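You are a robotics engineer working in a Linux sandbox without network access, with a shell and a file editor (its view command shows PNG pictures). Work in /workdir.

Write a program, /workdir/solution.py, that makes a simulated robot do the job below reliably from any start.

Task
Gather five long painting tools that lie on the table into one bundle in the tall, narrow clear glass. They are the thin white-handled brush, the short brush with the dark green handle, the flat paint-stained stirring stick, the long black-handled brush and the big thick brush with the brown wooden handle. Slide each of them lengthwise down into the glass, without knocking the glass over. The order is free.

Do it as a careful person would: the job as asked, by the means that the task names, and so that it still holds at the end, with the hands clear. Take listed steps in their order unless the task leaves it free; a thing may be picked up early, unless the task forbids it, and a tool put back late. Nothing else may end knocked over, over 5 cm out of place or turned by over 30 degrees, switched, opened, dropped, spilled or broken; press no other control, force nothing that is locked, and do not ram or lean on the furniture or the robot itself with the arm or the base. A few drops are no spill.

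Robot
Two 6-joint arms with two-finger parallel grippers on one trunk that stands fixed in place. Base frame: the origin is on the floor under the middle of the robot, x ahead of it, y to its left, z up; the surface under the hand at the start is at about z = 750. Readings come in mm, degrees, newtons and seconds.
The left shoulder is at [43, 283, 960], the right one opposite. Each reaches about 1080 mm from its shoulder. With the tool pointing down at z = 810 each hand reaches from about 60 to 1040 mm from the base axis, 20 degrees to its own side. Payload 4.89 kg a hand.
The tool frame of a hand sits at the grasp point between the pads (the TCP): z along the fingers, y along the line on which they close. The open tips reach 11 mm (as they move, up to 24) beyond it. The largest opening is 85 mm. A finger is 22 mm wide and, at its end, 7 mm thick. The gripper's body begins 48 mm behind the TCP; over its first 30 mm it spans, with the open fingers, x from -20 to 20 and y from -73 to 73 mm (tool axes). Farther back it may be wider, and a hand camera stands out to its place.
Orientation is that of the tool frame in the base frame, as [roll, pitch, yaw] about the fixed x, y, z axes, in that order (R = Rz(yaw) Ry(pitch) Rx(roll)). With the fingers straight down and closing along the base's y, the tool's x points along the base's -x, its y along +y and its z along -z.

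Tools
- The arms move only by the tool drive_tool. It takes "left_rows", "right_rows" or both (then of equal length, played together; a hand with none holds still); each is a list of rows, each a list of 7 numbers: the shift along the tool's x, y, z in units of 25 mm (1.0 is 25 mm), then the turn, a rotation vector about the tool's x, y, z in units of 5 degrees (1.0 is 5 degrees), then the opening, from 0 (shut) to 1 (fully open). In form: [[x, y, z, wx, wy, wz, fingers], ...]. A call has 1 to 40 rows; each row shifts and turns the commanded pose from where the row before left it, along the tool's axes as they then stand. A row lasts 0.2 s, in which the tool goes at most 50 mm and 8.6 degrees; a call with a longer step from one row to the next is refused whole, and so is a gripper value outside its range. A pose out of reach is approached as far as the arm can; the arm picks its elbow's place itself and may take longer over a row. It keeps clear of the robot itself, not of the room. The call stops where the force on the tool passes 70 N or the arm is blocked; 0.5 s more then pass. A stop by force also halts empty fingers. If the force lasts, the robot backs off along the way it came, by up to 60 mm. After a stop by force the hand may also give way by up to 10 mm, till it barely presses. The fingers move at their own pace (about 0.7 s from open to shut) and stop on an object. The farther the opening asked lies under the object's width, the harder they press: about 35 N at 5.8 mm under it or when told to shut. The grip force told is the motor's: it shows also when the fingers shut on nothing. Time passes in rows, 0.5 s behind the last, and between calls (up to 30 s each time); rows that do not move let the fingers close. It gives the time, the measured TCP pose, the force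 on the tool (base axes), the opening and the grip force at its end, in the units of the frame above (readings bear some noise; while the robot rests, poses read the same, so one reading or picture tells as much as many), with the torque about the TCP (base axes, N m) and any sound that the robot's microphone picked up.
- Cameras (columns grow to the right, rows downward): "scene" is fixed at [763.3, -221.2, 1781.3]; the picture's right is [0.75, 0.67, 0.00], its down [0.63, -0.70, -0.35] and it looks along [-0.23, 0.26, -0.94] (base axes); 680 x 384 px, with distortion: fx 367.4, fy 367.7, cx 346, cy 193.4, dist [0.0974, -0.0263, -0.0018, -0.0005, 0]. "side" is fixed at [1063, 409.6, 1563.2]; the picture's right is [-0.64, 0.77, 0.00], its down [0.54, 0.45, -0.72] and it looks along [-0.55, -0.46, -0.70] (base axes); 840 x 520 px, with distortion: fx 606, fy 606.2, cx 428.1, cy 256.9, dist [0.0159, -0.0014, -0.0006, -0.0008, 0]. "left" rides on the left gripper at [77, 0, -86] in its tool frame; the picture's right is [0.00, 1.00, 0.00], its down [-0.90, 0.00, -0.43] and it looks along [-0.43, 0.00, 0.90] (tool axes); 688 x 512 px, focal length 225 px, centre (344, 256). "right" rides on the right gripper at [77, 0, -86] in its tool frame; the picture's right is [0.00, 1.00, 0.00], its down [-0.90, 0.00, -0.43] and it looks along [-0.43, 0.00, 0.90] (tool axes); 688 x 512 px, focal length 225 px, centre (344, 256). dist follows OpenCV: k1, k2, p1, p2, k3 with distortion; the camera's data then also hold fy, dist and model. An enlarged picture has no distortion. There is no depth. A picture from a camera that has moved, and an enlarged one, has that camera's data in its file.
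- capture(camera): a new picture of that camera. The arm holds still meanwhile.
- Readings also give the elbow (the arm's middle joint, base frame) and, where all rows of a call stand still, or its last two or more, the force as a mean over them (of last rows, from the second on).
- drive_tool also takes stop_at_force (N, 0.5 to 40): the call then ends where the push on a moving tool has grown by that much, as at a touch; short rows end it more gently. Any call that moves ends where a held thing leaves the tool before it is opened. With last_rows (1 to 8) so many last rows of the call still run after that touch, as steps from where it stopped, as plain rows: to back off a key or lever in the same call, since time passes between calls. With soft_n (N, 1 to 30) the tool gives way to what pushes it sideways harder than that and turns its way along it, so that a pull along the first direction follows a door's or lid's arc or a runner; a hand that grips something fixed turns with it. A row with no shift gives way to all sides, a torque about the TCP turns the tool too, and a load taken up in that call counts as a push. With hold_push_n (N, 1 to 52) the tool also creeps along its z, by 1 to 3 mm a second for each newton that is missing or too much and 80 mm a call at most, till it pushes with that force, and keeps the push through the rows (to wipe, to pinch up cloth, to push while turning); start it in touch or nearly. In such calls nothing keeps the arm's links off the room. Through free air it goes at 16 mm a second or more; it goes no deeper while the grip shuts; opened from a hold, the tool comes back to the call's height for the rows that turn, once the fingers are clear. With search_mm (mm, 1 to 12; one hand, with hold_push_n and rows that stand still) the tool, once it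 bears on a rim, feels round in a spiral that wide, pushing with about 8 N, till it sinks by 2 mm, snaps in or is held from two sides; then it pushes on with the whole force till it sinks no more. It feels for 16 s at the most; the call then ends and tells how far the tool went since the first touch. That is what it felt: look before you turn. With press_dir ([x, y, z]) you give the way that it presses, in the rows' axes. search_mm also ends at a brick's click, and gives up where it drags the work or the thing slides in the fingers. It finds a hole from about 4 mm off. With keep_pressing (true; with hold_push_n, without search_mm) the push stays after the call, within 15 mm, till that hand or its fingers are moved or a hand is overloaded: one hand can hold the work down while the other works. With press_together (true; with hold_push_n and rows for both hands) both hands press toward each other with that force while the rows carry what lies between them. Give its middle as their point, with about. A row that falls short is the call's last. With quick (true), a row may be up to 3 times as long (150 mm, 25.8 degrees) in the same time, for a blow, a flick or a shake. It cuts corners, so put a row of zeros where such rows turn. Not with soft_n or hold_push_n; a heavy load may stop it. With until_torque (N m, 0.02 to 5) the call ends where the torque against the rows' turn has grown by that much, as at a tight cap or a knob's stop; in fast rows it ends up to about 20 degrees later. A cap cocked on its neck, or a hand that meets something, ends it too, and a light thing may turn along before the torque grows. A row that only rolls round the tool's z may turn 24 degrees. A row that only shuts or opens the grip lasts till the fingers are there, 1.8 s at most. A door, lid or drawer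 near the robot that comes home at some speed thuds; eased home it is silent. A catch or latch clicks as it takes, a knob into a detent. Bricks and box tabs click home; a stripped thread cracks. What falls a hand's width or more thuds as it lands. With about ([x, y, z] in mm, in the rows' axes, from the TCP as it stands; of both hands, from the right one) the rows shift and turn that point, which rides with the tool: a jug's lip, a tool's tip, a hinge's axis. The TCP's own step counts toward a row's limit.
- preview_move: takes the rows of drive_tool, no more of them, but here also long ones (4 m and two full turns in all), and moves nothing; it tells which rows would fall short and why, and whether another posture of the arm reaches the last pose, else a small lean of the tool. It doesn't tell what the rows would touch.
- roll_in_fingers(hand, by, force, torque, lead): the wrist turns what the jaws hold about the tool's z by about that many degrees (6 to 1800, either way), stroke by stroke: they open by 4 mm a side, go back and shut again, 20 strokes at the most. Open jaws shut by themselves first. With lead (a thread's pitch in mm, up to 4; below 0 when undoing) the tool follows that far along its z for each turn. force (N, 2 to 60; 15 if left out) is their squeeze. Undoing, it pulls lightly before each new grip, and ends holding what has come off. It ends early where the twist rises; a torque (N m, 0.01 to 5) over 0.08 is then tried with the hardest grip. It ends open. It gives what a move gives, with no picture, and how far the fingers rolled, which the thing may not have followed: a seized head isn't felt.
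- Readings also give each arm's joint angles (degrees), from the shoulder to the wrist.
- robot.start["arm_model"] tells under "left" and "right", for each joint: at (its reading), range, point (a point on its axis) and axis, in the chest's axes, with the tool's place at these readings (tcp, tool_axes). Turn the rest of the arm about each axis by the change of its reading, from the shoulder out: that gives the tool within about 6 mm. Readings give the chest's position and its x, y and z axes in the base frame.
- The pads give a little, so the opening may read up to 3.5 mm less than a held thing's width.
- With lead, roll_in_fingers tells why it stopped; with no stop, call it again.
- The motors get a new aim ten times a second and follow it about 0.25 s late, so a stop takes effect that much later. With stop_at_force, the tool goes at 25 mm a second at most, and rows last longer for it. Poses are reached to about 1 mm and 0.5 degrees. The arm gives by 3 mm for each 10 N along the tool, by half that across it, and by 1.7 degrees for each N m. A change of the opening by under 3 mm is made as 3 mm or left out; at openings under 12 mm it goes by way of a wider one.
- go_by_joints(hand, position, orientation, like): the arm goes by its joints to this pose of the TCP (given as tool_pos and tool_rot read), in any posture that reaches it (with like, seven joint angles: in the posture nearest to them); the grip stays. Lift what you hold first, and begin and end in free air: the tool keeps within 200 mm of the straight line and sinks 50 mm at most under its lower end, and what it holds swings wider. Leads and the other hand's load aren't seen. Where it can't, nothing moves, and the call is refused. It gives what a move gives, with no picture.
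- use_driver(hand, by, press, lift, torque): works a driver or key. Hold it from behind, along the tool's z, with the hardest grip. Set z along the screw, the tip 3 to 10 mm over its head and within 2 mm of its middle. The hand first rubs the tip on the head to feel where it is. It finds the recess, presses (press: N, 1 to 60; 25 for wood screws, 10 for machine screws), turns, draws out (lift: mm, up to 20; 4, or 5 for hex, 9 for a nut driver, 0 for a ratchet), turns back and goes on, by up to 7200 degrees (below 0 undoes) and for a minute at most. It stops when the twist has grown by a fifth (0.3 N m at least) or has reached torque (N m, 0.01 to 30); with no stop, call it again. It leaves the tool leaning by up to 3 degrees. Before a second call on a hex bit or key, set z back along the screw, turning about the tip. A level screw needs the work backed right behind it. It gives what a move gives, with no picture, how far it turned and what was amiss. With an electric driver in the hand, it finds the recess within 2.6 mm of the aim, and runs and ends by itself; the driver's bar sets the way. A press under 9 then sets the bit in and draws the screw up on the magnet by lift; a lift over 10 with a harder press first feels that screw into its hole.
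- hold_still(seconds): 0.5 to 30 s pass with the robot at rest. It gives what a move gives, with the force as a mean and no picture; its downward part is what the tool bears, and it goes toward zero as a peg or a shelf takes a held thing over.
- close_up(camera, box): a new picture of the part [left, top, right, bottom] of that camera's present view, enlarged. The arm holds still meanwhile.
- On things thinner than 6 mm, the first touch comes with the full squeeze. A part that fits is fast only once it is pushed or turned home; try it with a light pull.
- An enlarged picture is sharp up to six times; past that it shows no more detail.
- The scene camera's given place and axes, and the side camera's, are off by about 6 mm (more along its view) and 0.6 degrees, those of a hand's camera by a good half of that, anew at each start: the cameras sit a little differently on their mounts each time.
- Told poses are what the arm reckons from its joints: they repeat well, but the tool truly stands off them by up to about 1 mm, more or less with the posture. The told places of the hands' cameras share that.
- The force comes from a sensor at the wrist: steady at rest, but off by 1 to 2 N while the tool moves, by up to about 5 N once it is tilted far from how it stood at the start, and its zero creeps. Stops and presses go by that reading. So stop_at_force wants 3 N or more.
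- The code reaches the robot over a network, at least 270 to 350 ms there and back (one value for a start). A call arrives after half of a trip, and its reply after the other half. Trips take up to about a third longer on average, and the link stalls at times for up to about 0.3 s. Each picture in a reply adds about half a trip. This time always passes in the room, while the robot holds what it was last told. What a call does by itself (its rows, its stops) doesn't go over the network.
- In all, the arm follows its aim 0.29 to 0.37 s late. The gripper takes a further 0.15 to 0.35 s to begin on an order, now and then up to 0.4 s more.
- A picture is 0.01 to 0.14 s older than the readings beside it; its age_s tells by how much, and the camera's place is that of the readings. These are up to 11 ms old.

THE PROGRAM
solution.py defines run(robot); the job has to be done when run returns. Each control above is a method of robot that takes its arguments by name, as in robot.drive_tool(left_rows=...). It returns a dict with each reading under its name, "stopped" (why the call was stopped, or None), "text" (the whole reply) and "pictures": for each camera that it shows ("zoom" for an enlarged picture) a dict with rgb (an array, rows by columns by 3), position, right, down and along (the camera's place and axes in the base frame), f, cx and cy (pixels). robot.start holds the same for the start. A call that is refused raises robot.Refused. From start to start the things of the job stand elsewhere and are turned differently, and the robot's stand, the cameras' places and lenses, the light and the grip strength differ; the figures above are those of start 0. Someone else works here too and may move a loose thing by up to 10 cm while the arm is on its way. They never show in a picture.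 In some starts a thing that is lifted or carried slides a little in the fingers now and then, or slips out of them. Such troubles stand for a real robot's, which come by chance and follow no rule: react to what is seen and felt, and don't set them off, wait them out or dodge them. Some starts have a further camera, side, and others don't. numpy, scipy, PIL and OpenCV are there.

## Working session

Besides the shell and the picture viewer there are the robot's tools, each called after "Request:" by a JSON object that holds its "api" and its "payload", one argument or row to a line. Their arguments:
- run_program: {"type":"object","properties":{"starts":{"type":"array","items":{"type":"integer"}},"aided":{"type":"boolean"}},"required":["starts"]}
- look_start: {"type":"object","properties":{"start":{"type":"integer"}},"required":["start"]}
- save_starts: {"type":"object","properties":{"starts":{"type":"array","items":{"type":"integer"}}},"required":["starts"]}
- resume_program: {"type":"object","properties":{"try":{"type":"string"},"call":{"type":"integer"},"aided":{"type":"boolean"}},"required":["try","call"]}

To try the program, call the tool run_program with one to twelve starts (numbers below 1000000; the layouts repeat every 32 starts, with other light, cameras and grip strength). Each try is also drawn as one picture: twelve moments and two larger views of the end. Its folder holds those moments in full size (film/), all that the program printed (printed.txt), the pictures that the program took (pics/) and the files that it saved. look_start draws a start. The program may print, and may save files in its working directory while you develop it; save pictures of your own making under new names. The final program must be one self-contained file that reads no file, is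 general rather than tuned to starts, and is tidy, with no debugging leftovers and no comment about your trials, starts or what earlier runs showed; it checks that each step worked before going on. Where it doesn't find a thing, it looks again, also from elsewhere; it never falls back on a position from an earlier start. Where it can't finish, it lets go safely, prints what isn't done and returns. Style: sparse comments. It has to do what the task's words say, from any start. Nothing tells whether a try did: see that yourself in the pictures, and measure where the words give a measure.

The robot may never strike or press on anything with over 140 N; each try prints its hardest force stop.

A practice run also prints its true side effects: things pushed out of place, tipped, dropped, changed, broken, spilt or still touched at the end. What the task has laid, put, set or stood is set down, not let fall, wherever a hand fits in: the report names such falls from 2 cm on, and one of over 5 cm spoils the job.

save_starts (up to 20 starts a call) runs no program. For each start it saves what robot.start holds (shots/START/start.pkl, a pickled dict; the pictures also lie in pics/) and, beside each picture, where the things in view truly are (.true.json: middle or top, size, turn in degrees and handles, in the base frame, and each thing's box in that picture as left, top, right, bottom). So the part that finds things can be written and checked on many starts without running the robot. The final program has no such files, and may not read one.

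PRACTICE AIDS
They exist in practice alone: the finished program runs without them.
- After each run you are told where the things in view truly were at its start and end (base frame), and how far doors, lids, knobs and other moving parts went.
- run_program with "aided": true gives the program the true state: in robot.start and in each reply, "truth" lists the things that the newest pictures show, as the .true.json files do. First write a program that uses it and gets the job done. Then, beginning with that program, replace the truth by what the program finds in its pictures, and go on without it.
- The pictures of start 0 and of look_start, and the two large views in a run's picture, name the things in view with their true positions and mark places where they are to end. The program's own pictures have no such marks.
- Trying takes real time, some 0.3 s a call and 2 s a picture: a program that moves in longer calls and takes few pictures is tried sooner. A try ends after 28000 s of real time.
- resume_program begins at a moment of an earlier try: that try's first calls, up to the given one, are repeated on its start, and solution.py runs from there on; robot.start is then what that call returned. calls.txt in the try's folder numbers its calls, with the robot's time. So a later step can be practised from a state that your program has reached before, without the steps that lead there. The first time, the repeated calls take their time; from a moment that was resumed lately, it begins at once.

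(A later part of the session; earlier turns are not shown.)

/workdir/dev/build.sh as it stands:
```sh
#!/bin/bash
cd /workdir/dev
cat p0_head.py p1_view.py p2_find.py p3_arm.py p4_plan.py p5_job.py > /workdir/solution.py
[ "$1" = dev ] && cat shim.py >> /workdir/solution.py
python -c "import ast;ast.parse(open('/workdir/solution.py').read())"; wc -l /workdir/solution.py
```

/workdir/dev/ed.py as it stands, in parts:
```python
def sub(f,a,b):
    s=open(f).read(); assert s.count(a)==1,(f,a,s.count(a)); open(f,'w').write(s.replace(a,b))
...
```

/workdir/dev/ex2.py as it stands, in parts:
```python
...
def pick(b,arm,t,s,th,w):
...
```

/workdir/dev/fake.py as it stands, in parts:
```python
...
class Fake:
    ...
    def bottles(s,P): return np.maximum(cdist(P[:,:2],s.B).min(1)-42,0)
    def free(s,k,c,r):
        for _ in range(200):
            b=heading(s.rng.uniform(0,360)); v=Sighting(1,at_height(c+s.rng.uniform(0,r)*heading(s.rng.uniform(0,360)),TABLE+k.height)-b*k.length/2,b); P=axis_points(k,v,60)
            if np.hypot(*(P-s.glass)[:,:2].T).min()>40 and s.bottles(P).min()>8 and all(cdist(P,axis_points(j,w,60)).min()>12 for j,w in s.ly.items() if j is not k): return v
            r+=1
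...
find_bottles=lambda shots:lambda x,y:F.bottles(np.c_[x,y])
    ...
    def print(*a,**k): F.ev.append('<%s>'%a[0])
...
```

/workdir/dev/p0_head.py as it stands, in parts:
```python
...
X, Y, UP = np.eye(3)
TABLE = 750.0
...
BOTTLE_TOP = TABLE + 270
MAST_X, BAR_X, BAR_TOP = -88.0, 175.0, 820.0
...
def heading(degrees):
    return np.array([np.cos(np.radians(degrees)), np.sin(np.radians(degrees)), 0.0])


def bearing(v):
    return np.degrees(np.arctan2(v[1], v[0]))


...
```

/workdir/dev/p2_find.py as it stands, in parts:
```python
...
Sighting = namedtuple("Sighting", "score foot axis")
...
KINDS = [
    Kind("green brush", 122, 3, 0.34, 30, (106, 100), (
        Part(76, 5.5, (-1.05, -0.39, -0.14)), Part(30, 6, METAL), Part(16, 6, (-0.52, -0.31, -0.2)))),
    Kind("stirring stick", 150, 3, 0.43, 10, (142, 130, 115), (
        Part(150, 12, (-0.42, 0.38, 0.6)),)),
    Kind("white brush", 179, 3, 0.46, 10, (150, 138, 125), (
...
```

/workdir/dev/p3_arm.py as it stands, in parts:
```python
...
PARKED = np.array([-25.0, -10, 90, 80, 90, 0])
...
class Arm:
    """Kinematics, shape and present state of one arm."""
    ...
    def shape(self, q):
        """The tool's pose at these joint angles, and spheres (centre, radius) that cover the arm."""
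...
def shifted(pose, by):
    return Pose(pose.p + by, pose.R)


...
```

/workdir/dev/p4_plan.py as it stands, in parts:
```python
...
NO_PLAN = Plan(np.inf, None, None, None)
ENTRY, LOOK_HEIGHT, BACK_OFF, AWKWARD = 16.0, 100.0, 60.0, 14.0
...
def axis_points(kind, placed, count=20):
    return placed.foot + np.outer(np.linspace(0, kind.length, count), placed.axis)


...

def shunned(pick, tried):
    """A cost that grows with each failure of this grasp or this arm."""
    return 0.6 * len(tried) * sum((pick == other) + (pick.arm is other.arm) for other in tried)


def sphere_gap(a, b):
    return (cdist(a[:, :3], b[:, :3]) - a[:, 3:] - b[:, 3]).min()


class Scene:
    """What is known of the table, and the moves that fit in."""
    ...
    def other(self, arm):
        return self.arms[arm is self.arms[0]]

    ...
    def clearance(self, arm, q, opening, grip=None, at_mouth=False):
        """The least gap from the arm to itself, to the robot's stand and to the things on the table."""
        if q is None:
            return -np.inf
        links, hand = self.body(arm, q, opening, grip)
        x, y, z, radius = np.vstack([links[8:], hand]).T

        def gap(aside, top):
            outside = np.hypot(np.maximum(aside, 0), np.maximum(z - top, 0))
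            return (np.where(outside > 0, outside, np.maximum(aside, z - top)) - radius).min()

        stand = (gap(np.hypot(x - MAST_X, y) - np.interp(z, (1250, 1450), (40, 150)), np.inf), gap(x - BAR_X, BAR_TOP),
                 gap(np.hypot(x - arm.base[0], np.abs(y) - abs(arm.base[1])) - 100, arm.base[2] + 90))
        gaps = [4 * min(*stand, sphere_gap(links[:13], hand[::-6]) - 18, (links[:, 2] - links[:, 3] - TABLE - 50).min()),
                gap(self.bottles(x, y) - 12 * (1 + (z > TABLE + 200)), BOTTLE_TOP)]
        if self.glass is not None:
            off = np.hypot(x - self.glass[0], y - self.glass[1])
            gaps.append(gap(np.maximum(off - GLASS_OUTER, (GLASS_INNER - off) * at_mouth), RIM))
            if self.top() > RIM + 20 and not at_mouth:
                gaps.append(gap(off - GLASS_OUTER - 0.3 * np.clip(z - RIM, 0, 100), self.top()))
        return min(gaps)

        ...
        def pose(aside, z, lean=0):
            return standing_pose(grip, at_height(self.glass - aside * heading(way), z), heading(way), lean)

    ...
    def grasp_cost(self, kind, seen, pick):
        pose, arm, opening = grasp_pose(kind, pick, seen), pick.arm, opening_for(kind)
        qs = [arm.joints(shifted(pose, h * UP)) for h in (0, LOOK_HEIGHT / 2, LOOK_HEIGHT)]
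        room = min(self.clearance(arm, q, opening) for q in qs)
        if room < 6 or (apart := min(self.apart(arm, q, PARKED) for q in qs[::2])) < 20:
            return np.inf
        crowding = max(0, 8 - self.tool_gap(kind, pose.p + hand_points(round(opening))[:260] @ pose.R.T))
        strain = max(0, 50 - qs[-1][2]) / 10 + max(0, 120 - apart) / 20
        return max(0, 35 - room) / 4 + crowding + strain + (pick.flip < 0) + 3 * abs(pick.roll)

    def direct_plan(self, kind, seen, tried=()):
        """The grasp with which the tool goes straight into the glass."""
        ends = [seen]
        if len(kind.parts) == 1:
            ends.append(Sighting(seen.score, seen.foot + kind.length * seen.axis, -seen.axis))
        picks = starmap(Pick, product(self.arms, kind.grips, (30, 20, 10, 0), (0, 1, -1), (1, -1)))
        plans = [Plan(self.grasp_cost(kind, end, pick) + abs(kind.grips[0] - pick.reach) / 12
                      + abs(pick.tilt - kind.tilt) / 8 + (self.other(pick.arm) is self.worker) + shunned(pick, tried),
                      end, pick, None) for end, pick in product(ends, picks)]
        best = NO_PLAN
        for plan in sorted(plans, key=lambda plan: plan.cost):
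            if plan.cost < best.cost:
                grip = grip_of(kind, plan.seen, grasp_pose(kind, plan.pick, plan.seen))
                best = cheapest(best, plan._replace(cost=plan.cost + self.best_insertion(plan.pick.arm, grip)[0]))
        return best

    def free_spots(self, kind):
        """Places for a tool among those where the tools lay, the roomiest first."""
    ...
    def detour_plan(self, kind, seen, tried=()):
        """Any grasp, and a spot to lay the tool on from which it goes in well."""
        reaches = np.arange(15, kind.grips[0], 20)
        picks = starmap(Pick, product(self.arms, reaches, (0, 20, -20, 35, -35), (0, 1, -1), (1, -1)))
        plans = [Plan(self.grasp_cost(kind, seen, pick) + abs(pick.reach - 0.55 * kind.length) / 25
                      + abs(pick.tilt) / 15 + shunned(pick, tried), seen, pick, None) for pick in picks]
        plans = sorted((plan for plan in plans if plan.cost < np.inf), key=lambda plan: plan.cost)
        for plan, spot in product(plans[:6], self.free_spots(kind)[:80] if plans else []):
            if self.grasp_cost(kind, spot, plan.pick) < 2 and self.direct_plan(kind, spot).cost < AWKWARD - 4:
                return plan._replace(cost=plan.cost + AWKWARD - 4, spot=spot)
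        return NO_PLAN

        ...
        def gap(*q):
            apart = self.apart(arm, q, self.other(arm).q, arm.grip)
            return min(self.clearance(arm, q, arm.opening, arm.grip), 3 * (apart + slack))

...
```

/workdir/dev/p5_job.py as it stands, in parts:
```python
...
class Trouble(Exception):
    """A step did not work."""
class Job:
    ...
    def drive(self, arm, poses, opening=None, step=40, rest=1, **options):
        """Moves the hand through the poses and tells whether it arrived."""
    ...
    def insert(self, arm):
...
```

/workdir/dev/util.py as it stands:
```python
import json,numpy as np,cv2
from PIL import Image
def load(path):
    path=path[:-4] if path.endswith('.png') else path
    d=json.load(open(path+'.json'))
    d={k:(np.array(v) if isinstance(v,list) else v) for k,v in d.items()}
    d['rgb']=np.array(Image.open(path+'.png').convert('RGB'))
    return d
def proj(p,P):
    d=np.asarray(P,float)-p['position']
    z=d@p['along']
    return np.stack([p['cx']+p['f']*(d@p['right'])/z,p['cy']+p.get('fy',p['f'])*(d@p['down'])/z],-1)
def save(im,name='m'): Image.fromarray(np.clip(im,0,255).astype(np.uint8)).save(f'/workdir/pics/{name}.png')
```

```bash
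cd /workdir/dev && cat p5_job.py
```

```text
# ---------------------------------------------------------------- the job

TILES = [(left, top, left + 229, top + 170) for left in (117, 342) for top in (0, 110)]
SURVEY_SHIFTS = [(0, 0), (-100, 90), (90, -50)]
ATTEMPTS = 6


class Trouble(Exception):
    """A step did not work."""


class Job:
    def __init__(self, robot):
        self.robot = robot
        self.arms = [Arm(name, robot.start) for name in ("left", "right")]
        self.scene = Scene(self.arms)
        self.glass_stands = False

    # ---- moving

    def drive(self, arm, poses, opening=None, step=40, rest=1, **options):
        """Moves the hand through the poses and tells whether it arrived."""
        arm.opening = arm.opening if opening is None else opening
        path = [arm.aim]
        for pose in poses:
            path += steps_between(path[-1], pose, step)
        path += path[-1:] * rest
        for first in range(0, len(path) - 1, 40):
            legs = list(zip(path[first:], path[first + 1:first + 41]))
            rows = [row_between(a, b, arm.opening) for a, b in legs]
            reply = self.robot.drive_tool(**{f"{arm.name}_rows": rows}, **options)
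            arm.read(reply)
            arm.aim = legs[-1][1]
            arrived = (not reply["stopped"] and np.linalg.norm(arm.aim.p - arm.pose.p) < 5
                       and np.linalg.norm(turn_between(arm.aim, arm.pose)) < 2.5)
            if not arrived:
                touched = reply["stopped"] and "stop_at_force" in options
                arm.aim = nearest_on(legs, arm.pose.p) if touched else arm.pose
                break
        if arm.grip and arm.width < 2.5:
            kind, arm.grip = arm.grip.kind, None
            raise Trouble(f"the {kind.name} slipped out of the fingers")
        return arrived

    def follow(self, arm, goal, opening=None, slack=0):
        """Takes the arm to a posture if there is a free route, and tells whether it got there."""
        if opening is None and np.abs(goal - arm.q).max() < 1.5:
            return True
        path = self.scene.route(arm, goal, slack)
        return path is not None and self.drive(arm, [arm.shape(q)[0] for q in path], opening)

    def travel(self, arm, goal, opening=None):
        """Takes the arm to a posture, if need be after parking the arms."""
        to_park = [self.scene.other(arm), arm] * 2
        while not self.follow(arm, goal, opening):
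            if not to_park:
                raise Trouble(f"the {arm.name} arm found no free way")
            self.rise(to_park[0])
            self.follow(to_park.pop(0), PARKED, slack=50)

    def rise(self, arm):
        """Lifts the hand straight up, as far as it reaches, out of the things on the table."""
        low = min(arm.aim.p[2], held_at(arm.grip, arm.aim).foot[2] if arm.grip else np.inf)
        for height in np.arange(self.scene.top() + 60 - low, 0, -30):
            if arm.joints(shifted(arm.aim, height * UP)) is not None:
                self.drive(arm, [shifted(arm.aim, height * UP)])
                return

    # ---- looking

    def zoom(self, arm, boxes):
        replies = [self.robot.close_up(camera=arm.name, box=[int(n) for n in box]) for box in boxes]
        return Shot(arm.camera, [reply["pictures"]["zoom"] for reply in replies])

    def look(self, arm, points):
        """An enlarged picture of the part of the hand camera's view that holds these points."""
        p, R = arm.pose
        rays = (points - p - R @ CAMERA_AT) @ R @ CAMERA_AXES
        pixels = FOCAL * rays[:, :2] / np.maximum(rays[:, 2:], 1) + (WIDTH / 2, HEIGHT / 2)
        low, high = np.clip([pixels.min(axis=0) - 10, pixels.max(axis=0) + 10], 0, (WIDTH, CLEAR_ROWS))
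        size = max(0.2, *(high - low) / (WIDTH, HEIGHT)) * np.array([WIDTH, HEIGHT])
        corner = np.clip((low + high - size) / 2, 0, (WIDTH, HEIGHT) - size)
        return self.zoom(arm, [(*corner, *corner + size)])

    def aim_camera(self, arm, eye, forward, side):
        self.travel(arm, arm.joints(camera_pose(np.array(eye), forward, side)))

    def overviews(self, dx=0, dy=0):
        for arm in self.arms:
            self.aim_camera(arm, (590 + dx, 70 + (130 + dy) * arm.side, 1300), -UP, -arm.side * Y)
        return [self.zoom(arm, TILES) for arm in self.arms]

    def first_survey(self):
        shots = [Shot(arm.camera, [self.robot.start["pictures"][arm.name]]) for arm in self.arms]
        for arm in self.arms:
            self.aim_camera(arm, (570, 70 + 190 * arm.side, 1170), -UP, heading(180 - 60 * arm.side))
            shots.append(self.zoom(arm, [(159, 5, 529, 280)]))
            self.aim_camera(arm, (630, 70 + 130 * arm.side, 1250), 0.6 * X - UP, -X)
            shots.append(self.zoom(arm, [(104, 0, 584, 357)]))
        overviews = self.overviews()
        for shot in overviews:
            balance(shot)
        calibrate([arm.camera for arm in self.arms], shots + overviews)
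        self.scene.bottles = find_bottles(shots + overviews)
        self.note_glass(shots + overviews, Plane.table(RIM_LINE, 1))
        self.note_lying(KINDS, overviews)

    def note_glass(self, shots, plane):
        rim = find_rim(shots, plane)
        if rim is not None:
            self.scene.glass, self.glass_stands = rim, True
        return rim is not None

    def note_lying(self, kinds, shots):
        shots = [shot.past(self.scene.bundle()) for shot in shots]
        for kind in kinds:
            seen = find_lying(kind, shots, Plane.table(TABLE + kind.height, 1))
            if seen.score > kind.sure:
                self.scene.lying[kind] = seen
                self.scene.work_area += list(axis_points(kind, seen, 2))

    def seek(self, kind, shifts=SURVEY_SHIFTS):
        """Looks over the table from one place after another until the tool and the glass are found."""
        for shift in shifts:
            if kind in self.scene.lying and self.glass_stands:
                break
            shots = self.overviews(*shift)
            self.note_glass(shots, Plane.table(RIM_LINE, 1))
            self.note_lying({kind, *self.scene.lying}, shots)
        return kind in self.scene.lying

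    def post_watcher(self, arm, poses, way=None, skip=0):
        watcher = self.scene.other(arm)
        goals = self.scene.viewpoints(watcher, poses, way)
        goals = goals[skip:] + goals[:skip]
        if not goals:
            raise Trouble("there is no place to watch the glass from")
        if not any(self.follow(watcher, goal) for goal in goals[:4]):
            self.travel(watcher, goals[0])

    def views(self, arm, poses, way=None):
        """Shots of the glass and this arm's load by the other arm's camera, from one place after another."""
        seen = False
        for skip in (0, 3, 6):
            self.post_watcher(arm, poses, way, skip)
            glass, reach = self.scene.glass, 130 + 20 * skip
            points = [glass + reach * heading(angle) for angle in range(0, 360, 45)]
            points += [at_height(glass, z) for z in (TABLE, self.scene.top() + 30)]
            if way is not None:
                points += list(axis_points(arm.grip.kind, held_at(arm.grip, arm.pose), 2))
            shot = self.look(self.scene.other(arm), np.array(points))
            if self.note_glass([shot], Plane(at_height(glass, RIM_LINE), (reach + 20, reach + 20), 1)):
                seen = True
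                yield shot
        if not seen:
            self.glass_stands = False
            raise Trouble("the glass is not to be seen")

    def measure_grip(self, arm, shot):
        kind, (p, R) = arm.grip.kind, arm.pose
        hand = np.pad(p + hand_points(round(arm.width)) @ R.T, ((0, 0), (0, 1)), constant_values=5)
        seen = find_raised(kind, shot.past(hand), held_at(arm.grip, arm.pose), R[:, 1], 45, 50)
        grip = grip_of(kind, seen, arm.pose)
        between_pads = np.linalg.norm(axis_points(kind, grip, 100) - (0, 0, 14), axis=1).min() < 18
        if seen.score > HELD_SURE and between_pads:
            arm.grip = grip
        return arm.grip is grip

    def look_again(self, arm, kind, seen):
        """The tool as the hand that hovers over it sees it now; in its old place a weaker match will do."""
        def merit(found):
            return found.score / kind.sure / (0.75 if offset(kind, found, seen) < 10 else 1)

        best = refine(kind, self.look(arm, axis_points(kind, seen)), seen)
        if merit(best) < 1.3:
            around = Plane(seen.foot + seen.axis * kind.length / 2, (kind.length / 2 + 130,) * 2, 1)
            shot = self.look(arm, around.points()[::40, ::40].reshape(-1, 3))
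            best = max(best, find_lying(kind, [shot.past(self.scene.bundle())], around), key=merit)
        return best if merit(best) > 1 else None

    # ---- handling

    def approach(self, arm, pose, opening=None):
        """Brings the hand over a pose on the table, checking on the way where the glass stands."""
        hover = shifted(pose, LOOK_HEIGHT * UP)
        low = arm.joints(hover)
        high = ways_up(arm, low)[-1][-1]
        while arm.shape(high)[0].p[2] < self.scene.top() + 70:
            high = raised(high, 4)
        poses = [pose, hover, arm.shape(high)[0]]
        self.post_watcher(arm, poses)
        for goal, fingers in ((high, opening), (low, None)):
            self.travel(arm, goal, fingers)
            next(self.views(arm, poses))
            if min(self.scene.clearance(arm, arm.joints(p), arm.opening) for p in poses[:2]) < 3:
                raise Trouble("the glass stands in the way")

    def touch_down(self, arm, pose):
        """Sets the fingertips lightly on the table."""
        self.drive(arm, [shifted(pose, LOOK_HEIGHT * UP), shifted(pose, 15 * UP)], rest=0)
        for force in (3, 5):
            self.drive(arm, [shifted(pose, -3 * UP)], step=1.5, rest=0, stop_at_force=force)
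            if arm.pose.p[2] < pose.p[2] + 2.5:
                break
        self.drive(arm, [Pose(at_height(pose.p, arm.pose.p[2] - 1.5), pose.R)], rest=0)

    def take(self, kind, plan):
        scene, pick, arm = self.scene, plan.pick, plan.pick.arm
        scene.worker = arm
        self.approach(arm, grasp_pose(kind, pick, plan.seen), opening_for(kind))
        seen = self.look_again(arm, kind, plan.seen)
        del scene.lying[kind]
        if seen is None:
            raise Trouble(f"the {kind.name} is no longer in its place")
        if offset(kind, seen, plan.seen) > 12:
            scene.lying[kind] = seen
            raise Trouble(f"the {kind.name} has been moved")
        pose = grasp_pose(kind, pick, seen)
        self.touch_down(arm, pose)
        self.drive(arm, [], opening=0, rest=5)
        if not 2.5 < arm.width < opening_for(kind) - 5:
            raise Trouble(f"the fingers missed the {kind.name}")
        arm.grip = grip_of(kind, seen, pose)
        self.drive(arm, [shifted(arm.aim, 20 * UP)], step=8, rest=0)
        self.drive(arm, [shifted(pose, LOOK_HEIGHT * UP)], step=25)

    def let_go(self, arm):
        kind, arm.grip = arm.grip.kind, None
        self.drive(arm, [], opening=opening_for(kind), rest=6)

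    def lay_down(self, pick, spot):
        arm, kind = pick.arm, pick.arm.grip.kind
        pose = grasp_pose(kind, pick, spot)
        self.travel(arm, arm.joints(shifted(pose, LOOK_HEIGHT * UP)))
        self.touch_down(arm, pose)
        self.let_go(arm)
        self.scene.lying[kind] = spot
        self.drive(arm, [shifted(pose, LOOK_HEIGHT * UP)], step=25)

    def line_up(self, arm, insertion):
        """Lowers the foot into the mouth in stages, each after a fresh look; None if it strays."""
        scene, way = self.scene, insertion.way
        for _ in range(6):
            in_mouth = held_at(arm.grip, arm.pose).foot[2] < RIM
            if not any(self.measure_grip(arm, shot) or in_mouth for shot in self.views(arm, insertion[1:], way)):
                raise Trouble(f"the {arm.grip.kind.name} is not to be seen in the fingers")
            foot, insertion = held_at(arm.grip, arm.pose).foot, scene.insertion(arm, arm.grip, way)
            miss, high = np.hypot(*(foot - scene.glass + ENTRY * heading(way))[:2]), foot[2] > scene.top() + 35
            if insertion is None or miss > (60 if high else 10):
                return None
            if in_mouth:
                return insertion
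            poses = [insertion.above] * bool(high and miss > 8) + [insertion.entry]
            poses += [insertion.inside] * bool(not high and miss < 4)
            if not self.drive(arm, poses, step=20, stop_at_force=5):
                return None
        return None

    def slide_in(self, arm):
        """Carries the tool to the glass and lowers it until the fingers can go no deeper."""
        for _ in range(4):
            insertion = self.scene.best_insertion(arm, arm.grip)[1]
            if insertion is None:
                break
            self.post_watcher(arm, insertion[1:], insertion.way)
            self.travel(arm, arm.joints(insertion.above))
            if insertion := self.line_up(arm, insertion):
                self.scene.lean = insertion.way
                self.drive(arm, [insertion.inside, insertion.seated], step=4, rest=0, stop_at_force=4)
                if held_at(arm.grip, arm.pose).foot[2] < max(held_at(arm.grip, insertion.seated).foot[2] + 8,
                                                             GLASS_FLOOR + 35):
                    return
                self.drive(arm, [insertion.inside], step=8, rest=0)
                self.scene.lean += 25
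            self.rise(arm)
        raise Trouble(f"the {arm.grip.kind.name} could not be slid into the glass")

    def insert(self, arm):
        scene, kind, shifts = self.scene, arm.grip.kind, SURVEY_SHIFTS
        try:
            self.slide_in(arm)
            self.let_go(arm)
            shifts = shifts[:1]
        except Trouble:
            slipped_over_glass = not arm.grip and np.hypot(*(arm.pose.p - scene.glass)[:2]) < 80
            if not slipped_over_glass:
                raise
        scene.gathered.append(kind)
        self.drive(arm, [backed_off(arm.aim)], step=12, rest=0)
        self.rise(arm)
        standing = find_standing(kind, next(self.views(arm, [arm.aim])), scene.glass)
        if standing.score < 0.87 * kind.sure and self.seek(kind, shifts):
            scene.gathered.remove(kind)
            raise Trouble(f"the {kind.name} lies beside the glass")

    def recover(self, plan):
        """Lays back what a hand still holds, and lifts the hands off the table."""
        for arm in self.arms:
            if arm.grip:
                kind = arm.grip.kind
                self.rise(arm)
                for spot in [plan.seen, *self.scene.free_spots(kind)]:
                    if self.scene.grasp_cost(kind, spot, plan.pick) < np.inf:
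                        self.lay_down(plan.pick, spot)
                        break
            self.free_hand(arm)

    def free_hand(self, arm):
        if arm.grip:
            self.drive(arm, [Pose(at_height(arm.aim.p, TABLE), arm.aim.R)], step=5, rest=0, stop_at_force=3)
            self.let_go(arm)
        elif arm.opening == 0:
            self.drive(arm, [], opening=arm.width + 16, rest=4)
        self.rise(arm)

    def gather(self, kind):
        tried, plan = [], None
        for _ in range(ATTEMPTS):
            try:
                if plan:
                    self.recover(plan)
                if kind in self.scene.gathered or not self.seek(kind) or not self.glass_stands:
                    return
                plan = self.scene.plan(kind, tried)
                if plan is NO_PLAN:
                    return
                self.take(kind, plan)
                if not plan.spot:
                    return self.insert(plan.pick.arm)
                self.approach(plan.pick.arm, grasp_pose(kind, plan.pick, plan.spot))
                self.lay_down(plan.pick, plan.spot)
            except Trouble as trouble:
                print(f"Trying again: {trouble}.")
                tried += [plan.pick] if plan else []
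        if plan:
            self.recover(plan)

    def gather_all(self):
        self.first_survey()
        for kind in 2 * KINDS:
            self.gather(kind)
            if not self.glass_stands:
                raise Trouble("the glass is not seen standing")

    def withdraw(self):
        for arm in self.arms:
            self.free_hand(arm)
        for arm in self.arms:
            self.travel(arm, PARKED)


def run(robot):
    job = Job(robot)
    for step in (job.gather_all, job.withdraw):
        try:
            step()
        except (Trouble, robot.Refused) as error:
            print(f"Stopped: {error}.")
    missing = [kind.name for kind in KINDS if kind not in job.scene.gathered or not job.glass_stands]
    print(f"Not done: {', '.join(missing)}." if missing else "All five tools stand in the glass.")
```

```bash
cd /workdir/dev && cat shim.py fake.py ff.sh dbg.py stats.py ed.py; ls /workdir /workdir/runs
```

```text
# ==== dev shim
import time as _t, pickle as _pk
_run=run
_TN={'green brush':'green brush','stirring stick':'stirring stick','white brush':'white brush','black brush':'art brush','big wooden brush':'big wooden brush'}
def run(robot):
    np.set_printoptions(precision=1,suppress=True,linewidth=200)
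    f=open('log.txt','w'); st={'t':0,'n':0,'pic':0,'truth':{}}
    def log(*a): print('%3d %6.1f'%(st['n'],st['t']),*a,file=f,flush=True)
    def note(r):
        for t in r.get('truth') or []:
            if 'centre' in t:
                o=st['truth'].get(t['name']); st['truth'][t['name']]=t
                if (t['name'] in (*_TN.values(),'tall glass')) if o is None else np.linalg.norm(np.subtract(o['centre'],t['centre']))>2 or o.get('tilt')!=t.get('tilt'): log('      TRUE',t['name'],t['centre'],'yaw',t.get('yaw'),'tilt',t.get('tilt'),t.get('foot_top_z'))
    note(robot.start)
    class Rb:
        start=robot.start; Refused=robot.Refused
        def __getattr__(s,name):
            def call(**k):
                r=getattr(robot,name)(**k); st['n']+=1; st['t']=r.get('time_s',st['t'])
                if name=='drive_tool':
                    h='left' if 'left_rows' in k else 'right'
                    extra=[l for l in r['text'].split('\n') if l and not l.startswith(('left_','right_','chest','time')) and 'joints allow' not in l]
                    log('    drive',h[0],len(k[h+'_rows']),r[h+'_tool_pos'],'w',r[h+'_gripper_width'],'F',r[h+'_ft_force'],r['stopped'] or '',extra or '')
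                else: log('    '+name,k)
                note(r); return r
            return call
    G=globals()
    def wrap_(owner,name,show):
        fn=owner[name] if isinstance(owner,dict) else getattr(owner,name)
        def w(*a,**k):
            r=fn(*a,**k); m=show(r,*a,**k)
            if m is not None: log(name,m)
            return r
        owner.__setitem__(name,w) if isinstance(owner,dict) else setattr(owner,name,w)
    sg=lambda k,s:'%s %.2f c=%s az %.1f el %.1f'%(k.name,s.score,s.foot+s.axis*k.length/2,bearing(s.axis),np.degrees(np.arcsin(s.axis[2])))
    wrap_(G,'find_lying',lambda r,k,*a:sg(k,r))
    wrap_(G,'find_raised',lambda r,k,sh,g,n,shift,swing:('HELD ' if swing>30 else 'STANDING ')+sg(k,r)+' dfoot %s dang %.1f'%(r.foot-g.foot,np.degrees(np.arcsin(np.cross(g.axis,r.axis)@n))))
    wrap_(G,'find_rim',lambda r,*a:str(r))
    wrap_(G,'calibrate',lambda r,c,s:str([x.seat.round(2).tolist() for x in c])+str([x.gain.round(5).tolist() for x in c]))
    wrap_(Job,'look_again',lambda r,j,a,k,s:sg(k,r)+' d %s'%(r.foot-s.foot) if r else 'None')
    wrap_(Scene,'plan',lambda r,s,k,*a:'%s cost %.1f %s %s'%(k.name,r.cost,r.pick and (r.pick.arm.name,*map(int,r.pick[1:])),r.spot))
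    wrap_(Job,'line_up',lambda r,j,a,i:'way %.0f foot %s'%(r.way,r.seated.p+r.seated.R@a.grip.foot) if r else 'None')
    wrap_(Job,'drive',lambda r,j,a,p,*x,**k:None if r or not p else 'NOT ARRIVED %s'%(a.pose.p-p[-1].p))
    init=Trouble.__init__
    Trouble.__init__=lambda s,m:(init(s,m),log('TROUBLE',m))[0]
    t0=_t.process_time()
    try: _run(Rb())
    finally: log('cpu',round(_t.process_time()-t0))
"""Kinematic stand-in for the robot: tests planning and the job's logic with perfect eyes."""
from data import *
import pickle
cv2.setNumThreads(1)
exec(src('p0_head','p1_view','p2_find','p3_arm','p4_plan','p5_job'))
KN=dict(zip([k.name for k in KINDS],['green brush','stirring stick','white brush','art brush','big wooden brush']))
class Fake:
    Refused=KeyError
    def __init__(s,n,noisy):
        s.rng=np.random.default_rng(n); s.noisy=noisy
        s.start=pickle.load(open(f'/workdir/shots/{n%32}/start.pkl','rb')); T=truth(n)
        s.arms={h:Arm(h,s.start) for h in('left','right')}
        for a in s.arms.values(): a.limits=np.array([(-170,170),(-95,112),(2,164),(-66,273),(-170,170),(-175,175)]); a.cmd=a.pose
        o=np.array(T['green brush']['centre'][:2])-[720,-203]; s.o=o
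        s.B=np.array([(930,275),(960,140),(990,5),(1020,-130)])+o
        s.glass=at_height(T['tall glass']['centre'],RIM); s.ly={}; s.inside={}; s.t=0; s.ev=[]; s.zmax=0; s.pics=0
        for k in KINDS:
            t=T[KN[k.name]]; b=heading(t['yaw']); s.ly[k]=Sighting(1,np.array(t['centre'])-b*k.length/2,b)
    def bottles(s,P): return np.maximum(cdist(P[:,:2],s.B).min(1)-42,0)
    def free(s,k,c,r):
        for _ in range(200):
            b=heading(s.rng.uniform(0,360)); v=Sighting(1,at_height(c+s.rng.uniform(0,r)*heading(s.rng.uniform(0,360)),TABLE+k.height)-b*k.length/2,b); P=axis_points(k,v,60)
            if np.hypot(*(P-s.glass)[:,:2].T).min()>40 and s.bottles(P).min()>8 and all(cdist(P,axis_points(j,w,60)).min()>12 for j,w in s.ly.items() if j is not k): return v
            r+=1
    def drive_tool(s,stop_at_force=None,**k):
        (key,rows),=k.items(); a=s.arms[key[:-5]]; stopped=None; assert 1<=len(rows)<=40
        for r in rows:
            r=np.array(r); assert np.linalg.norm(r[:3])*25<50 and np.linalg.norm(r[3:6])*5<8.6 and 0<=r[6]<=1
            a.cmd=Pose(a.cmd.p+a.cmd.R@r[:3]*25,a.cmd.R@turn(r[3:6],5)); a.pose=a.cmd
            s.t+=max(.2,np.linalg.norm(r[:3]) if stop_at_force else 0)
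            q=a.joints(a.pose)
            if q is None or np.abs(q-a.q).max()>40: s.ev.append('IK!%s'%(q if q is None else np.int32(q-a.q)))
            if q is not None: a.q=q
            H=a.pose.p+hand_points(round(a.width))@a.pose.R.T
            if H[:,2].min()<TABLE-.3:
                a.pose=shifted(a.pose,UP*(TABLE-.3-H[:,2].min()))
                if stop_at_force: stopped='force'; a.cmd=a.pose; break
            off=np.hypot(*(H-s.glass)[:,:2].T)
            if ((H[:,2]<RIM)&(abs(off-30)<2)).any(): s.ev.append('GLASS!')
            if ((H[:,2]<BOTTLE_TOP)&(s.bottles(H)<=0)).any(): s.ev.append('BOTTLE!')
            if r[6]==0 and a.width>16:
                a.width=0; tip=a.pose.p+a.pose.R[:,2]*20
                for j,v in list(s.ly.items()):
                    if cdist([tip],axis_points(j,v,99)).min()<9: a.grip=grip_of(j,s.ly.pop(j),a.pose); a.width=j.parts[min(1,len(j.parts)-1)].width; break
            elif r[6]>0:
                a.width=r[6]*85
                if a.grip:
                    v=held_at(a.grip,a.pose); j=a.grip.kind; a.grip=None
                    if j is KINDS[1] and v.axis[2]<-.5: v=Sighting(1,v.foot+150*v.axis,-v.axis)
                    if v.axis[2]>.5: s.inside[j]=v; s.ev.append('%s:%s f%d'%(j.name[:3],a.name[0],v.foot[2]-764))
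                    else: s.ly[j]=v; s.ev.append('laid '+j.name[:3])
            if a.grip:
                v=held_at(a.grip,a.pose); s.zmax=max(s.zmax,v.foot[2])
                if s.noisy and v.foot[2]>920 and s.rng.random()<.006:
                    j=a.grip.kind; a.grip=None; a.width=0; s.ly[j]=s.free(j,v.foot,120); s.ev.append('slip '+j.name[:3]); stopped='left'; break
        s.t+=1.2
        if s.noisy and s.ly and s.rng.random()<.015 and min(b.pose.p[2] for b in s.arms.values())>1000:
            j=list(s.ly)[0]; s.ly[j]=s.free(j,s.ly[j].foot+s.ly[j].axis*j.length/2,100); s.ev.append('moved '+j.name[:3])
        out={'stopped':stopped}
        for h,b in s.arms.items():
            out.update({h+'_tool_pos':b.pose.p,h+'_tool_rot':Rotation.from_matrix(b.pose.R).as_euler('xyz',degrees=True),h+'_joint angles':np.insert(b.q,2,0),h+'_gripper_width':b.width})
        return out
    def close_up(s,camera,box):
        s.pics+=1
        return {'pictures':{'zoom':s.start['pictures'][camera]}}
NONE=Sighting(0,np.zeros(3),X)
balance=calibrate=lambda *a:None
find_bottles=lambda shots:lambda x,y:F.bottles(np.c_[x,y])
find_rim=lambda shots,plane:F.glass.copy()
def find_lying(k,shots,plane): return F.ly.get(k,NONE)
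def refine(k,shot,g):
    v=F.ly.get(k,NONE)
    return Sighting(1,v.foot+k.length*v.axis,-v.axis) if k is KINDS[1] and v.axis@g.axis<0 else v
def find_raised(k,shot,g,*a): return g
def find_standing(k,*a): return F.inside.get(k,NONE)
import warnings; warnings.simplefilter('ignore')
if __name__=='__main__':
  noisy=sys.argv[1]=='n'
  for n in map(int,sys.argv[2:]):
    F=Fake(n,noisy); t0=time.time(); P=print
    def print(*a,**k): F.ev.append('<%s>'%a[0])
    try: run(F)
    except Exception as e:
        import traceback; F.ev.append('EXC '+traceback.format_exc()[-400:])
    print=P
    ev=[e for i,e in enumerate(F.ev) if (i==0 or e!=F.ev[i-1]) and 'All five' not in e and 'slipped' not in e and 'been moved' not in e]
    print(n,'OK' if len(F.inside)==5 else 'FAIL','t%d pics%d zmax%d cpu%d'%(F.t,F.pics,F.zmax,time.time()-t0),*ev,flush=True)
export OMP_NUM_THREADS=1 OPENBLAS_NUM_THREADS=1
m=$1; shift
printf '%s\n' "$@" | xargs -P 2 -I{} sh -c "timeout 280 python fake.py $m {} || echo {} TIMEOUT" | cut -c1-700
import fake
from fake import *
G=vars(fake)
r0=Scene.route; depth=[0]
def route(s,arm,goal,slack=0):
    p=r0(s,arm,goal,slack)
    if p is None:
        o=s.other(arm)
        print('NOROUTE',arm.name,np.int32(arm.q),'->',np.int32(goal),'other',np.int32(o.q),'grip',arm.grip and arm.grip.kind.name,'tcp',np.int32(arm.pose.p),np.int32(arm.shape(goal)[0].p),'glass',s.glass)
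        for a,b in ((0,0),(12,12),(28,28),(12,28),(28,12)):
            c=[arm.q,raised(arm.q,a),raised(goal,b),goal]
            path=np.vstack([np.linspace(u,v,m) for u,v,m in zip(c,c[1:],(3,14,3))])
            print('  ',a,b,'clr',np.int32([s.clearance(arm,q,arm.opening,arm.grip) for q in path]),'apart',int(min(s.apart(arm,q,o.q,arm.grip) for q in path)))
        depth[0]+=1
        if depth[0]>=int(sys.argv[2]): sys.exit()
    return p
Scene.route=route
p0=Scene.plan
def plan(s,k,*a):
    t=time.time(); r=p0(s,k,*a); print('plan',k.name,'%.1f'%r.cost,r.pick and (r.pick.arm.name,*r.pick[1:]),r.spot,np.int32(axis_points(k,s.lying[k],2)[:,:2]).tolist(),s.glass,'%.0fs'%(time.time()-t),flush=True); return r
Scene.plan=plan
G['F']=Fake(int(sys.argv[1]),len(sys.argv)>3); run(G['F']); print(G['F'].ev)
import sys,re,glob,collections
import numpy as np
S=collections.defaultdict(list)
for d in sys.argv[1:]:
  for f in sorted(glob.glob(f'/workdir/runs/{d}*/log.txt')):
    first={}
    for l in open(f):
        m=re.search(r'(find_lying|look_again|HELD|STANDING) (green|stirring|white|black|big)[a-z ]* (\d\.\d\d)',l)
        if m: S[m[1],m[2]].append(float(m[3]))
for k in sorted(S):
    v=np.sort(S[k]); print(k,len(v),' '.join('%.2f'%x for x in v[:14]),'.. med %.2f max %.2f'%(np.median(v),v[-1]))
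def sub(f,a,b):
    s=open(f).read(); assert s.count(a)==1,(f,a,s.count(a)); open(f,'w').write(s.replace(a,b))
def between(f,a,b,new):
    s=open(f).read(); i=s.index(a); j=s.index(b,i) if b else len(s); open(f,'w').write(s[:i]+new+s[j:])
/workdir:
dev
lst.py
mont.py
pics
runs
shots
solution.py
start0

/workdir/runs:
003_start0
004_start0
005_start0
006_start0
007_start0
007_start11
007_start13
007_start15
007_start18
007_start2
007_start20
007_start22
007_start23
007_start27
007_start3
007_start6
008_start0
009_start0
010_start33
010_start36
010_start45
010_start50
010_start55
010_start59
011_start0
```

```bash
cd /workdir/dev && cat > t_mc.py <<'E'
"""How often is there no plan for a tool that was shifted or dropped?"""
import fake
from fake import *
G=vars(fake)
mode=sys.argv[1]
for seed in map(int,sys.argv[2:]):
    F=G['F']=Fake(seed,False); rng=F.rng
    arms=[Arm(h,F.start) for h in('left','right')]
    for a in arms: a.q=PARKED.copy()
    S=Scene(arms); S.glass=F.glass; S.bottles=find_bottles(None)
    i=int(rng.integers(5)); k=KINDS[i]
    for j in KINDS: S.work_area+=list(axis_points(j,F.ly[j],2))
    for j in KINDS[:i]: F.ly.pop(j); S.gathered.append(j)
    v=F.ly[k]
    if i: S.lean=bearing(S.glass-arms[int(rng.integers(2))].base)/2
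    if mode=='shift':
        for _ in range(500):
            w=Sighting(1,v.foot+rng.uniform(50,100)*heading(rng.uniform(0,360)),v.axis); P=axis_points(k,w,60)
            if np.hypot(*(P-F.glass)[:,:2].T).min()>45 and F.bottles(P).min()>12 and all(cdist(P,axis_points(j,u,60)).min()>15 for j,u in F.ly.items() if j is not k): break
    else:
        t=rng.uniform(0,1); w=F.free(k,t*F.glass+(1-t)*(v.foot+v.axis*k.length/2),130)
    F.ly[k]=w; S.lying=dict(F.ly); S.work_area+=list(axis_points(k,w,2))
    t=time.time(); r=S.plan(k); P=axis_points(k,w,60)
    print(seed,k.name[:5],'%.1f'%r.cost,r.pick and (r.pick.arm.name[0],*map(int,r.pick[1:])),'DETOUR' if r.spot else '',np.int32(P[[0,-1],:2]).tolist(),'glass',np.int32(F.glass[:2]),'dG %d dB %d'%(np.hypot(*(P-F.glass)[:,:2].T).min()-32,F.bottles(P).min()),'%.0fs'%(time.time()-t),flush=True)
E
python - <<'E'
import sys; sys.path.insert(0,'/workdir/dev')
from ed import *
f='/workdir/dev/p4_plan.py'
sub(f,'''def shunned(pick, tried):
    """A cost that grows with each failure of this grasp or this arm."""
    return 0.6 * len(tried) * sum((pick == other) + (pick.arm is other.arm) for other in tried)
''','''def shunned(pick, tried):
    """A cost for an unusual grasp, which grows with each failure of this grasp or this arm."""
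    failures = sum((pick == other) + (pick.arm is other.arm) for other in tried)
    return (pick.flip < 0) + 3 * abs(pick.roll) + 0.6 * len(tried) * failures
''')
sub(f,"return max(0, 35 - room) / 4 + crowding + strain + (pick.flip < 0) + 3 * abs(pick.roll)","return max(0, 35 - room) / 4 + crowding + strain")
sub(f,'''        for plan, spot in product(plans[:6], self.free_spots(kind)[:80] if plans else []):
            if self.grasp_cost(kind, spot, plan.pick) < 2 and self.direct_plan(kind, spot).cost < AWKWARD - 4:
                return plan._replace(cost=plan.cost + AWKWARD - 4, spot=spot)
''','''        spots = self.free_spots(kind)[:120] if plans else []
        onward = lru_cache(None)(lambda i: self.direct_plan(kind, spots[i], limit=AWKWARD - 4))
        for plan, (i, spot) in product(plans[:12], enumerate(spots)):
            if self.grasp_cost(kind, spot, plan.pick) < 2 and onward(i).pick:
                return plan._replace(cost=plan.cost + AWKWARD - 4, spot=spot)
''')
sub(f,'''    def direct_plan(self, kind, seen, tried=()):''','''    def direct_plan(self, kind, seen, tried=(), limit=np.inf):''')
sub(f,'''        best = NO_PLAN
        for plan in sorted''','''        best = NO_PLAN._replace(cost=limit)
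        for plan in sorted''')
f='/workdir/dev/p5_job.py'
sub(f,"if plan is NO_PLAN:","if not plan.pick:")
E
grep -n "NO_PLAN" p?_*.py
export OMP_NUM_THREADS=1 OPENBLAS_NUM_THREADS=1
(python t_mc.py shift $(seq 1000 1099) > /tmp/mc_shift.txt 2>&1 &) ; (python t_mc.py drop $(seq 2000 2099) > /tmp/mc_drop.txt 2>&1 &) ; sleep 240; wc -l /tmp/mc_*.txt; grep -h "inf\|DETOUR\|Error" /tmp/mc_*.txt
```

```text
p4_plan.py:10:NO_PLAN = Plan(np.inf, None, None, None)
p4_plan.py:182:        best = NO_PLAN._replace(cost=limit)
p4_plan.py:214:        return NO_PLAN
   90 /tmp/mc_drop.txt
   79 /tmp/mc_shift.txt
  169 total
2009 big w 14.6 ('l', 55, -20, 0, 1) DETOUR [[609, 147], [855, 125]] glass [780 186] dG 21 dB 116 5s
2021 black 13.5 ('r', 75, -20, 0, 1) DETOUR [[813, -38], [742, 175]] glass [708  97] dG 25 dB 154 4s
2044 white 13.1 ('r', 55, -20, 0, 1) DETOUR [[805, -52], [883, 108]] glass [796 104] dG 44 dB 40 2s
2072 black 11.2 ('l', 95, 0, 0, 1) DETOUR [[722, 235], [561, 78]] glass [624  37] dG 41 dB 184 5s
2076 black 13.5 ('l', 95, -35, 0, 1) DETOUR [[738, 280], [903, 126]] glass [796 104] dG 57 dB 16 3s
2081 black 14.4 ('l', 15, 0, 0, 1) DETOUR [[373, 275], [596, 248]] glass [514 216] dG 10 dB 292 7s
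1016 black 11.7 ('l', 115, -20, 0, 1) DETOUR [[394, 304], [195, 410]] glass [624  37] dG 320 dB 493 5s
1051 green 12.4 ('r', 35, 0, 0, 1) DETOUR [[730, -132], [849, -160]] glass [862 -74] dG 54 dB 180 19s
```

```bash
cd /workdir/dev && cat data.py | head -30; python - <<'E'
import json,glob
for n in (4,0,7):
    names={}
    for f in glob.glob(f'/workdir/shots/{n}/pics/*.true.json'):
        d=json.load(open(f))
        for t in (d if isinstance(d,list) else d.get('things',d.get('truth',[]))):
            names[t['name']]=t
    print(n,[(k,v.get('centre') or v.get('top'),v.get('size')) for k,v in names.items()])
E
sleep 60; wc -l /tmp/mc_*.txt; grep -h "inf\|Error" /tmp/mc_*.txt; sort -k3 -n -t' ' /tmp/mc_drop.txt | awk '{print $NF}' | sort -n | tail -3
```

```text
import glob,json,os,time,sys
import numpy as np,cv2
from util import load,save
np.set_printoptions(precision=2,suppress=True,linewidth=160)
def truth(n):
    th={}
    for f in glob.glob(f'/workdir/shots/{n%32}/pics/*.true.json'):
        for t in json.load(open(f))['things']: th[t['name']]=t
    return th
def src(*names):
    return ''.join(open(f'/workdir/dev/{n}.py').read() for n in names)
SURV=[0,2,3,6,11,13,15,18,20,22,23,27]
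NAMES={'white':'white brush','green':'green brush','stick':'stirring stick','black':'art brush','wood':'big wooden brush'}
def survey(n,G):
    import pickle
    res=pickle.load(open('/workdir/dev/cal.pkl','rb'))
    d=f'/workdir/runs/007_start{n}/pics/'
    z=[load(f) for f in sorted(glob.glob(d+'*zoom.png'))]
    L,R=G['Camera'](),G['Camera'](); L.seat,_,R.seat,_=res[n]; Shot=G['Shot']
    shots=[Shot(L,[load(d+'000_left')]),Shot(L,z[:1]),Shot(L,z[1:5]),Shot(R,[load(d+'000_right')]),Shot(R,z[5:6]),Shot(R,z[6:10])]
    G['balance'](shots[2]);G['balance'](shots[5])
    return shots
4 [('white brush', [730.0, -176.0, 753.0], [179.0, 6.0, 6.0]), ('tall glass', [737.0, 114.0, 825.0], [64.0, 62.0, 150.0]), ('green brush', [720.0, -203.0, 753.0], [122.0, 6.0, 5.0]), ('stirring stick', [730.0, 306.0, 752.0], [150.0, 12.0, 4.0]), ('art brush', [577.0, 116.0, 755.0], [225.0, 9.0, 10.0]), ('big wooden brush', [701.0, -1.0, 756.0], [247.0, 14.0, 12.0]), ('folded kitchen paper', [438.0, -174.0, 762.0], None), ('used kitchen paper', [608.0, -277.0, 751.0], None), ('pleated white paper', [317.0, -157.0, 756.0], None)]
0 [('white brush', [730.0, -176.0, 753.0], [179.0, 6.0, 6.0]), ('tall glass', [693.0, 91.0, 825.0], [64.0, 62.0, 150.0]), ('green brush', [720.0, -203.0, 753.0], [122.0, 6.0, 5.0]), ('stirring stick', [605.0, 248.0, 752.0], [150.0, 12.0, 4.0]), ('art brush', [465.0, 77.0, 755.0], [225.0, 9.0, 10.0]), ('big wooden brush', [614.0, -45.0, 756.0], [247.0, 14.0, 12.0]), ('folded kitchen paper', [437.0, -174.0, 761.0], None), ('used kitchen paper', [608.0, -277.0, 751.0], None)]
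7 [('white brush', [730.0, -226.0, 753.0], [179.0, 6.0, 6.0]), ('tall glass', [572.0, -129.0, 825.0], [64.0, 62.0, 150.0]), ('green brush', [720.0, -253.0, 753.0], [122.0, 6.0, 5.0]), ('stirring stick', [544.0, 30.0, 752.0], [150.0, 12.0, 4.0]), ('art brush', [378.0, 105.0, 755.0], [225.0, 9.0, 10.0]), ('big wooden brush', [734.0, -6.0, 756.0], [247.0, 14.0, 12.0])]
  100 /tmp/mc_drop.txt
  100 /tmp/mc_shift.txt
  200 total
10s
11s
36s
```

```bash
cd /workdir/dev && python - <<'E'
import sys; sys.path.insert(0,'/workdir/dev')
from ed import *
f='/workdir/dev/p5_job.py'
sub(f,'''        self.drive(arm, [shifted(pose, LOOK_HEIGHT * UP), shifted(pose, 15 * UP)], rest=0)
''','''        self.drive(arm, [shifted(pose, LOOK_HEIGHT * UP), shifted(pose, 15 * UP)], step=6, rest=0, stop_at_force=6)
        if arm.pose.p[2] > pose.p[2] + 30:
            raise Trouble("something is in the hand's way")
''')
f='/workdir/dev/p4_plan.py'
sub(f,'''        stand = (gap(np.hypot(x - MAST_X, y) - np.interp(z, (1250, 1450), (40, 150)), np.inf), gap(x - BAR_X, BAR_TOP),
                 gap(np.hypot(x - arm.base[0], np.abs(y) - abs(arm.base[1])) - 100, arm.base[2] + 90))
        gaps = [4 * min(*stand, sphere_gap(links[:13], hand[::-6]) - 18, (links[:, 2] - links[:, 3] - TABLE - 50).min()),
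                gap(self.bottles(x, y) - 12 * (1 + (z > TABLE + 200)), BOTTLE_TOP)]
''','''        mast = gap(np.hypot(x - MAST_X, y) - np.interp(z, (1250, 1450), (40, 150)), np.inf)
        shoulders = gap(np.hypot(x - arm.base[0], np.abs(y) - abs(arm.base[1])) - 100, arm.base[2] + 90)
        table = (links[:, 2] - links[:, 3]).min() - TABLE - 50
        gaps = [4 * min(mast, shoulders, table, gap(x - BAR_X, BAR_TOP), sphere_gap(links[:13], hand[::-6]) - 18),
                gap(self.bottles(x, y) - 12 * (1 + (z > TABLE + 200)), BOTTLE_TOP)]
''')
f='/workdir/dev/fake.py'
sub(f,"            if r[6]==0 and a.width>16:",'''            Lk=a.shape(a.q)[1][8:]; A=np.vstack([Lk,np.c_[H,0*H[:,0]]])
            for nm,(cx,cy,cr,ch) in dict(cup=(850,-400,45,110),mug=(990,-370,55,110),tape=(830,470,55,30),blue=(1020,440,45,120),sponge=(335,17,55,32),glue=(950,570,30,200)).items():
                g=(np.hypot(np.maximum(np.hypot(A[:,0]-cx-s.o[0],A[:,1]-cy-s.o[1])-cr,0),np.maximum(A[:,2]-TABLE-ch,0))-A[:,3]).min()
                if g<25: s.near[nm]=min(s.near.get(nm,99),int(g))
            if r[6]==0 and a.width>16:''')
sub(f,"s.zmax=0; s.pics=0","s.zmax=0; s.pics=0; s.near={}")
sub(f,"*ev,flush=True)","*ev,F.near or '',flush=True)")
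E
awk 'length>120' p?_*.py; ./build.sh dev; (bash ff.sh q $(seq 0 31) > /tmp/ff_q.txt 2>&1 &)
```

```text
1177 /workdir/solution.py
```

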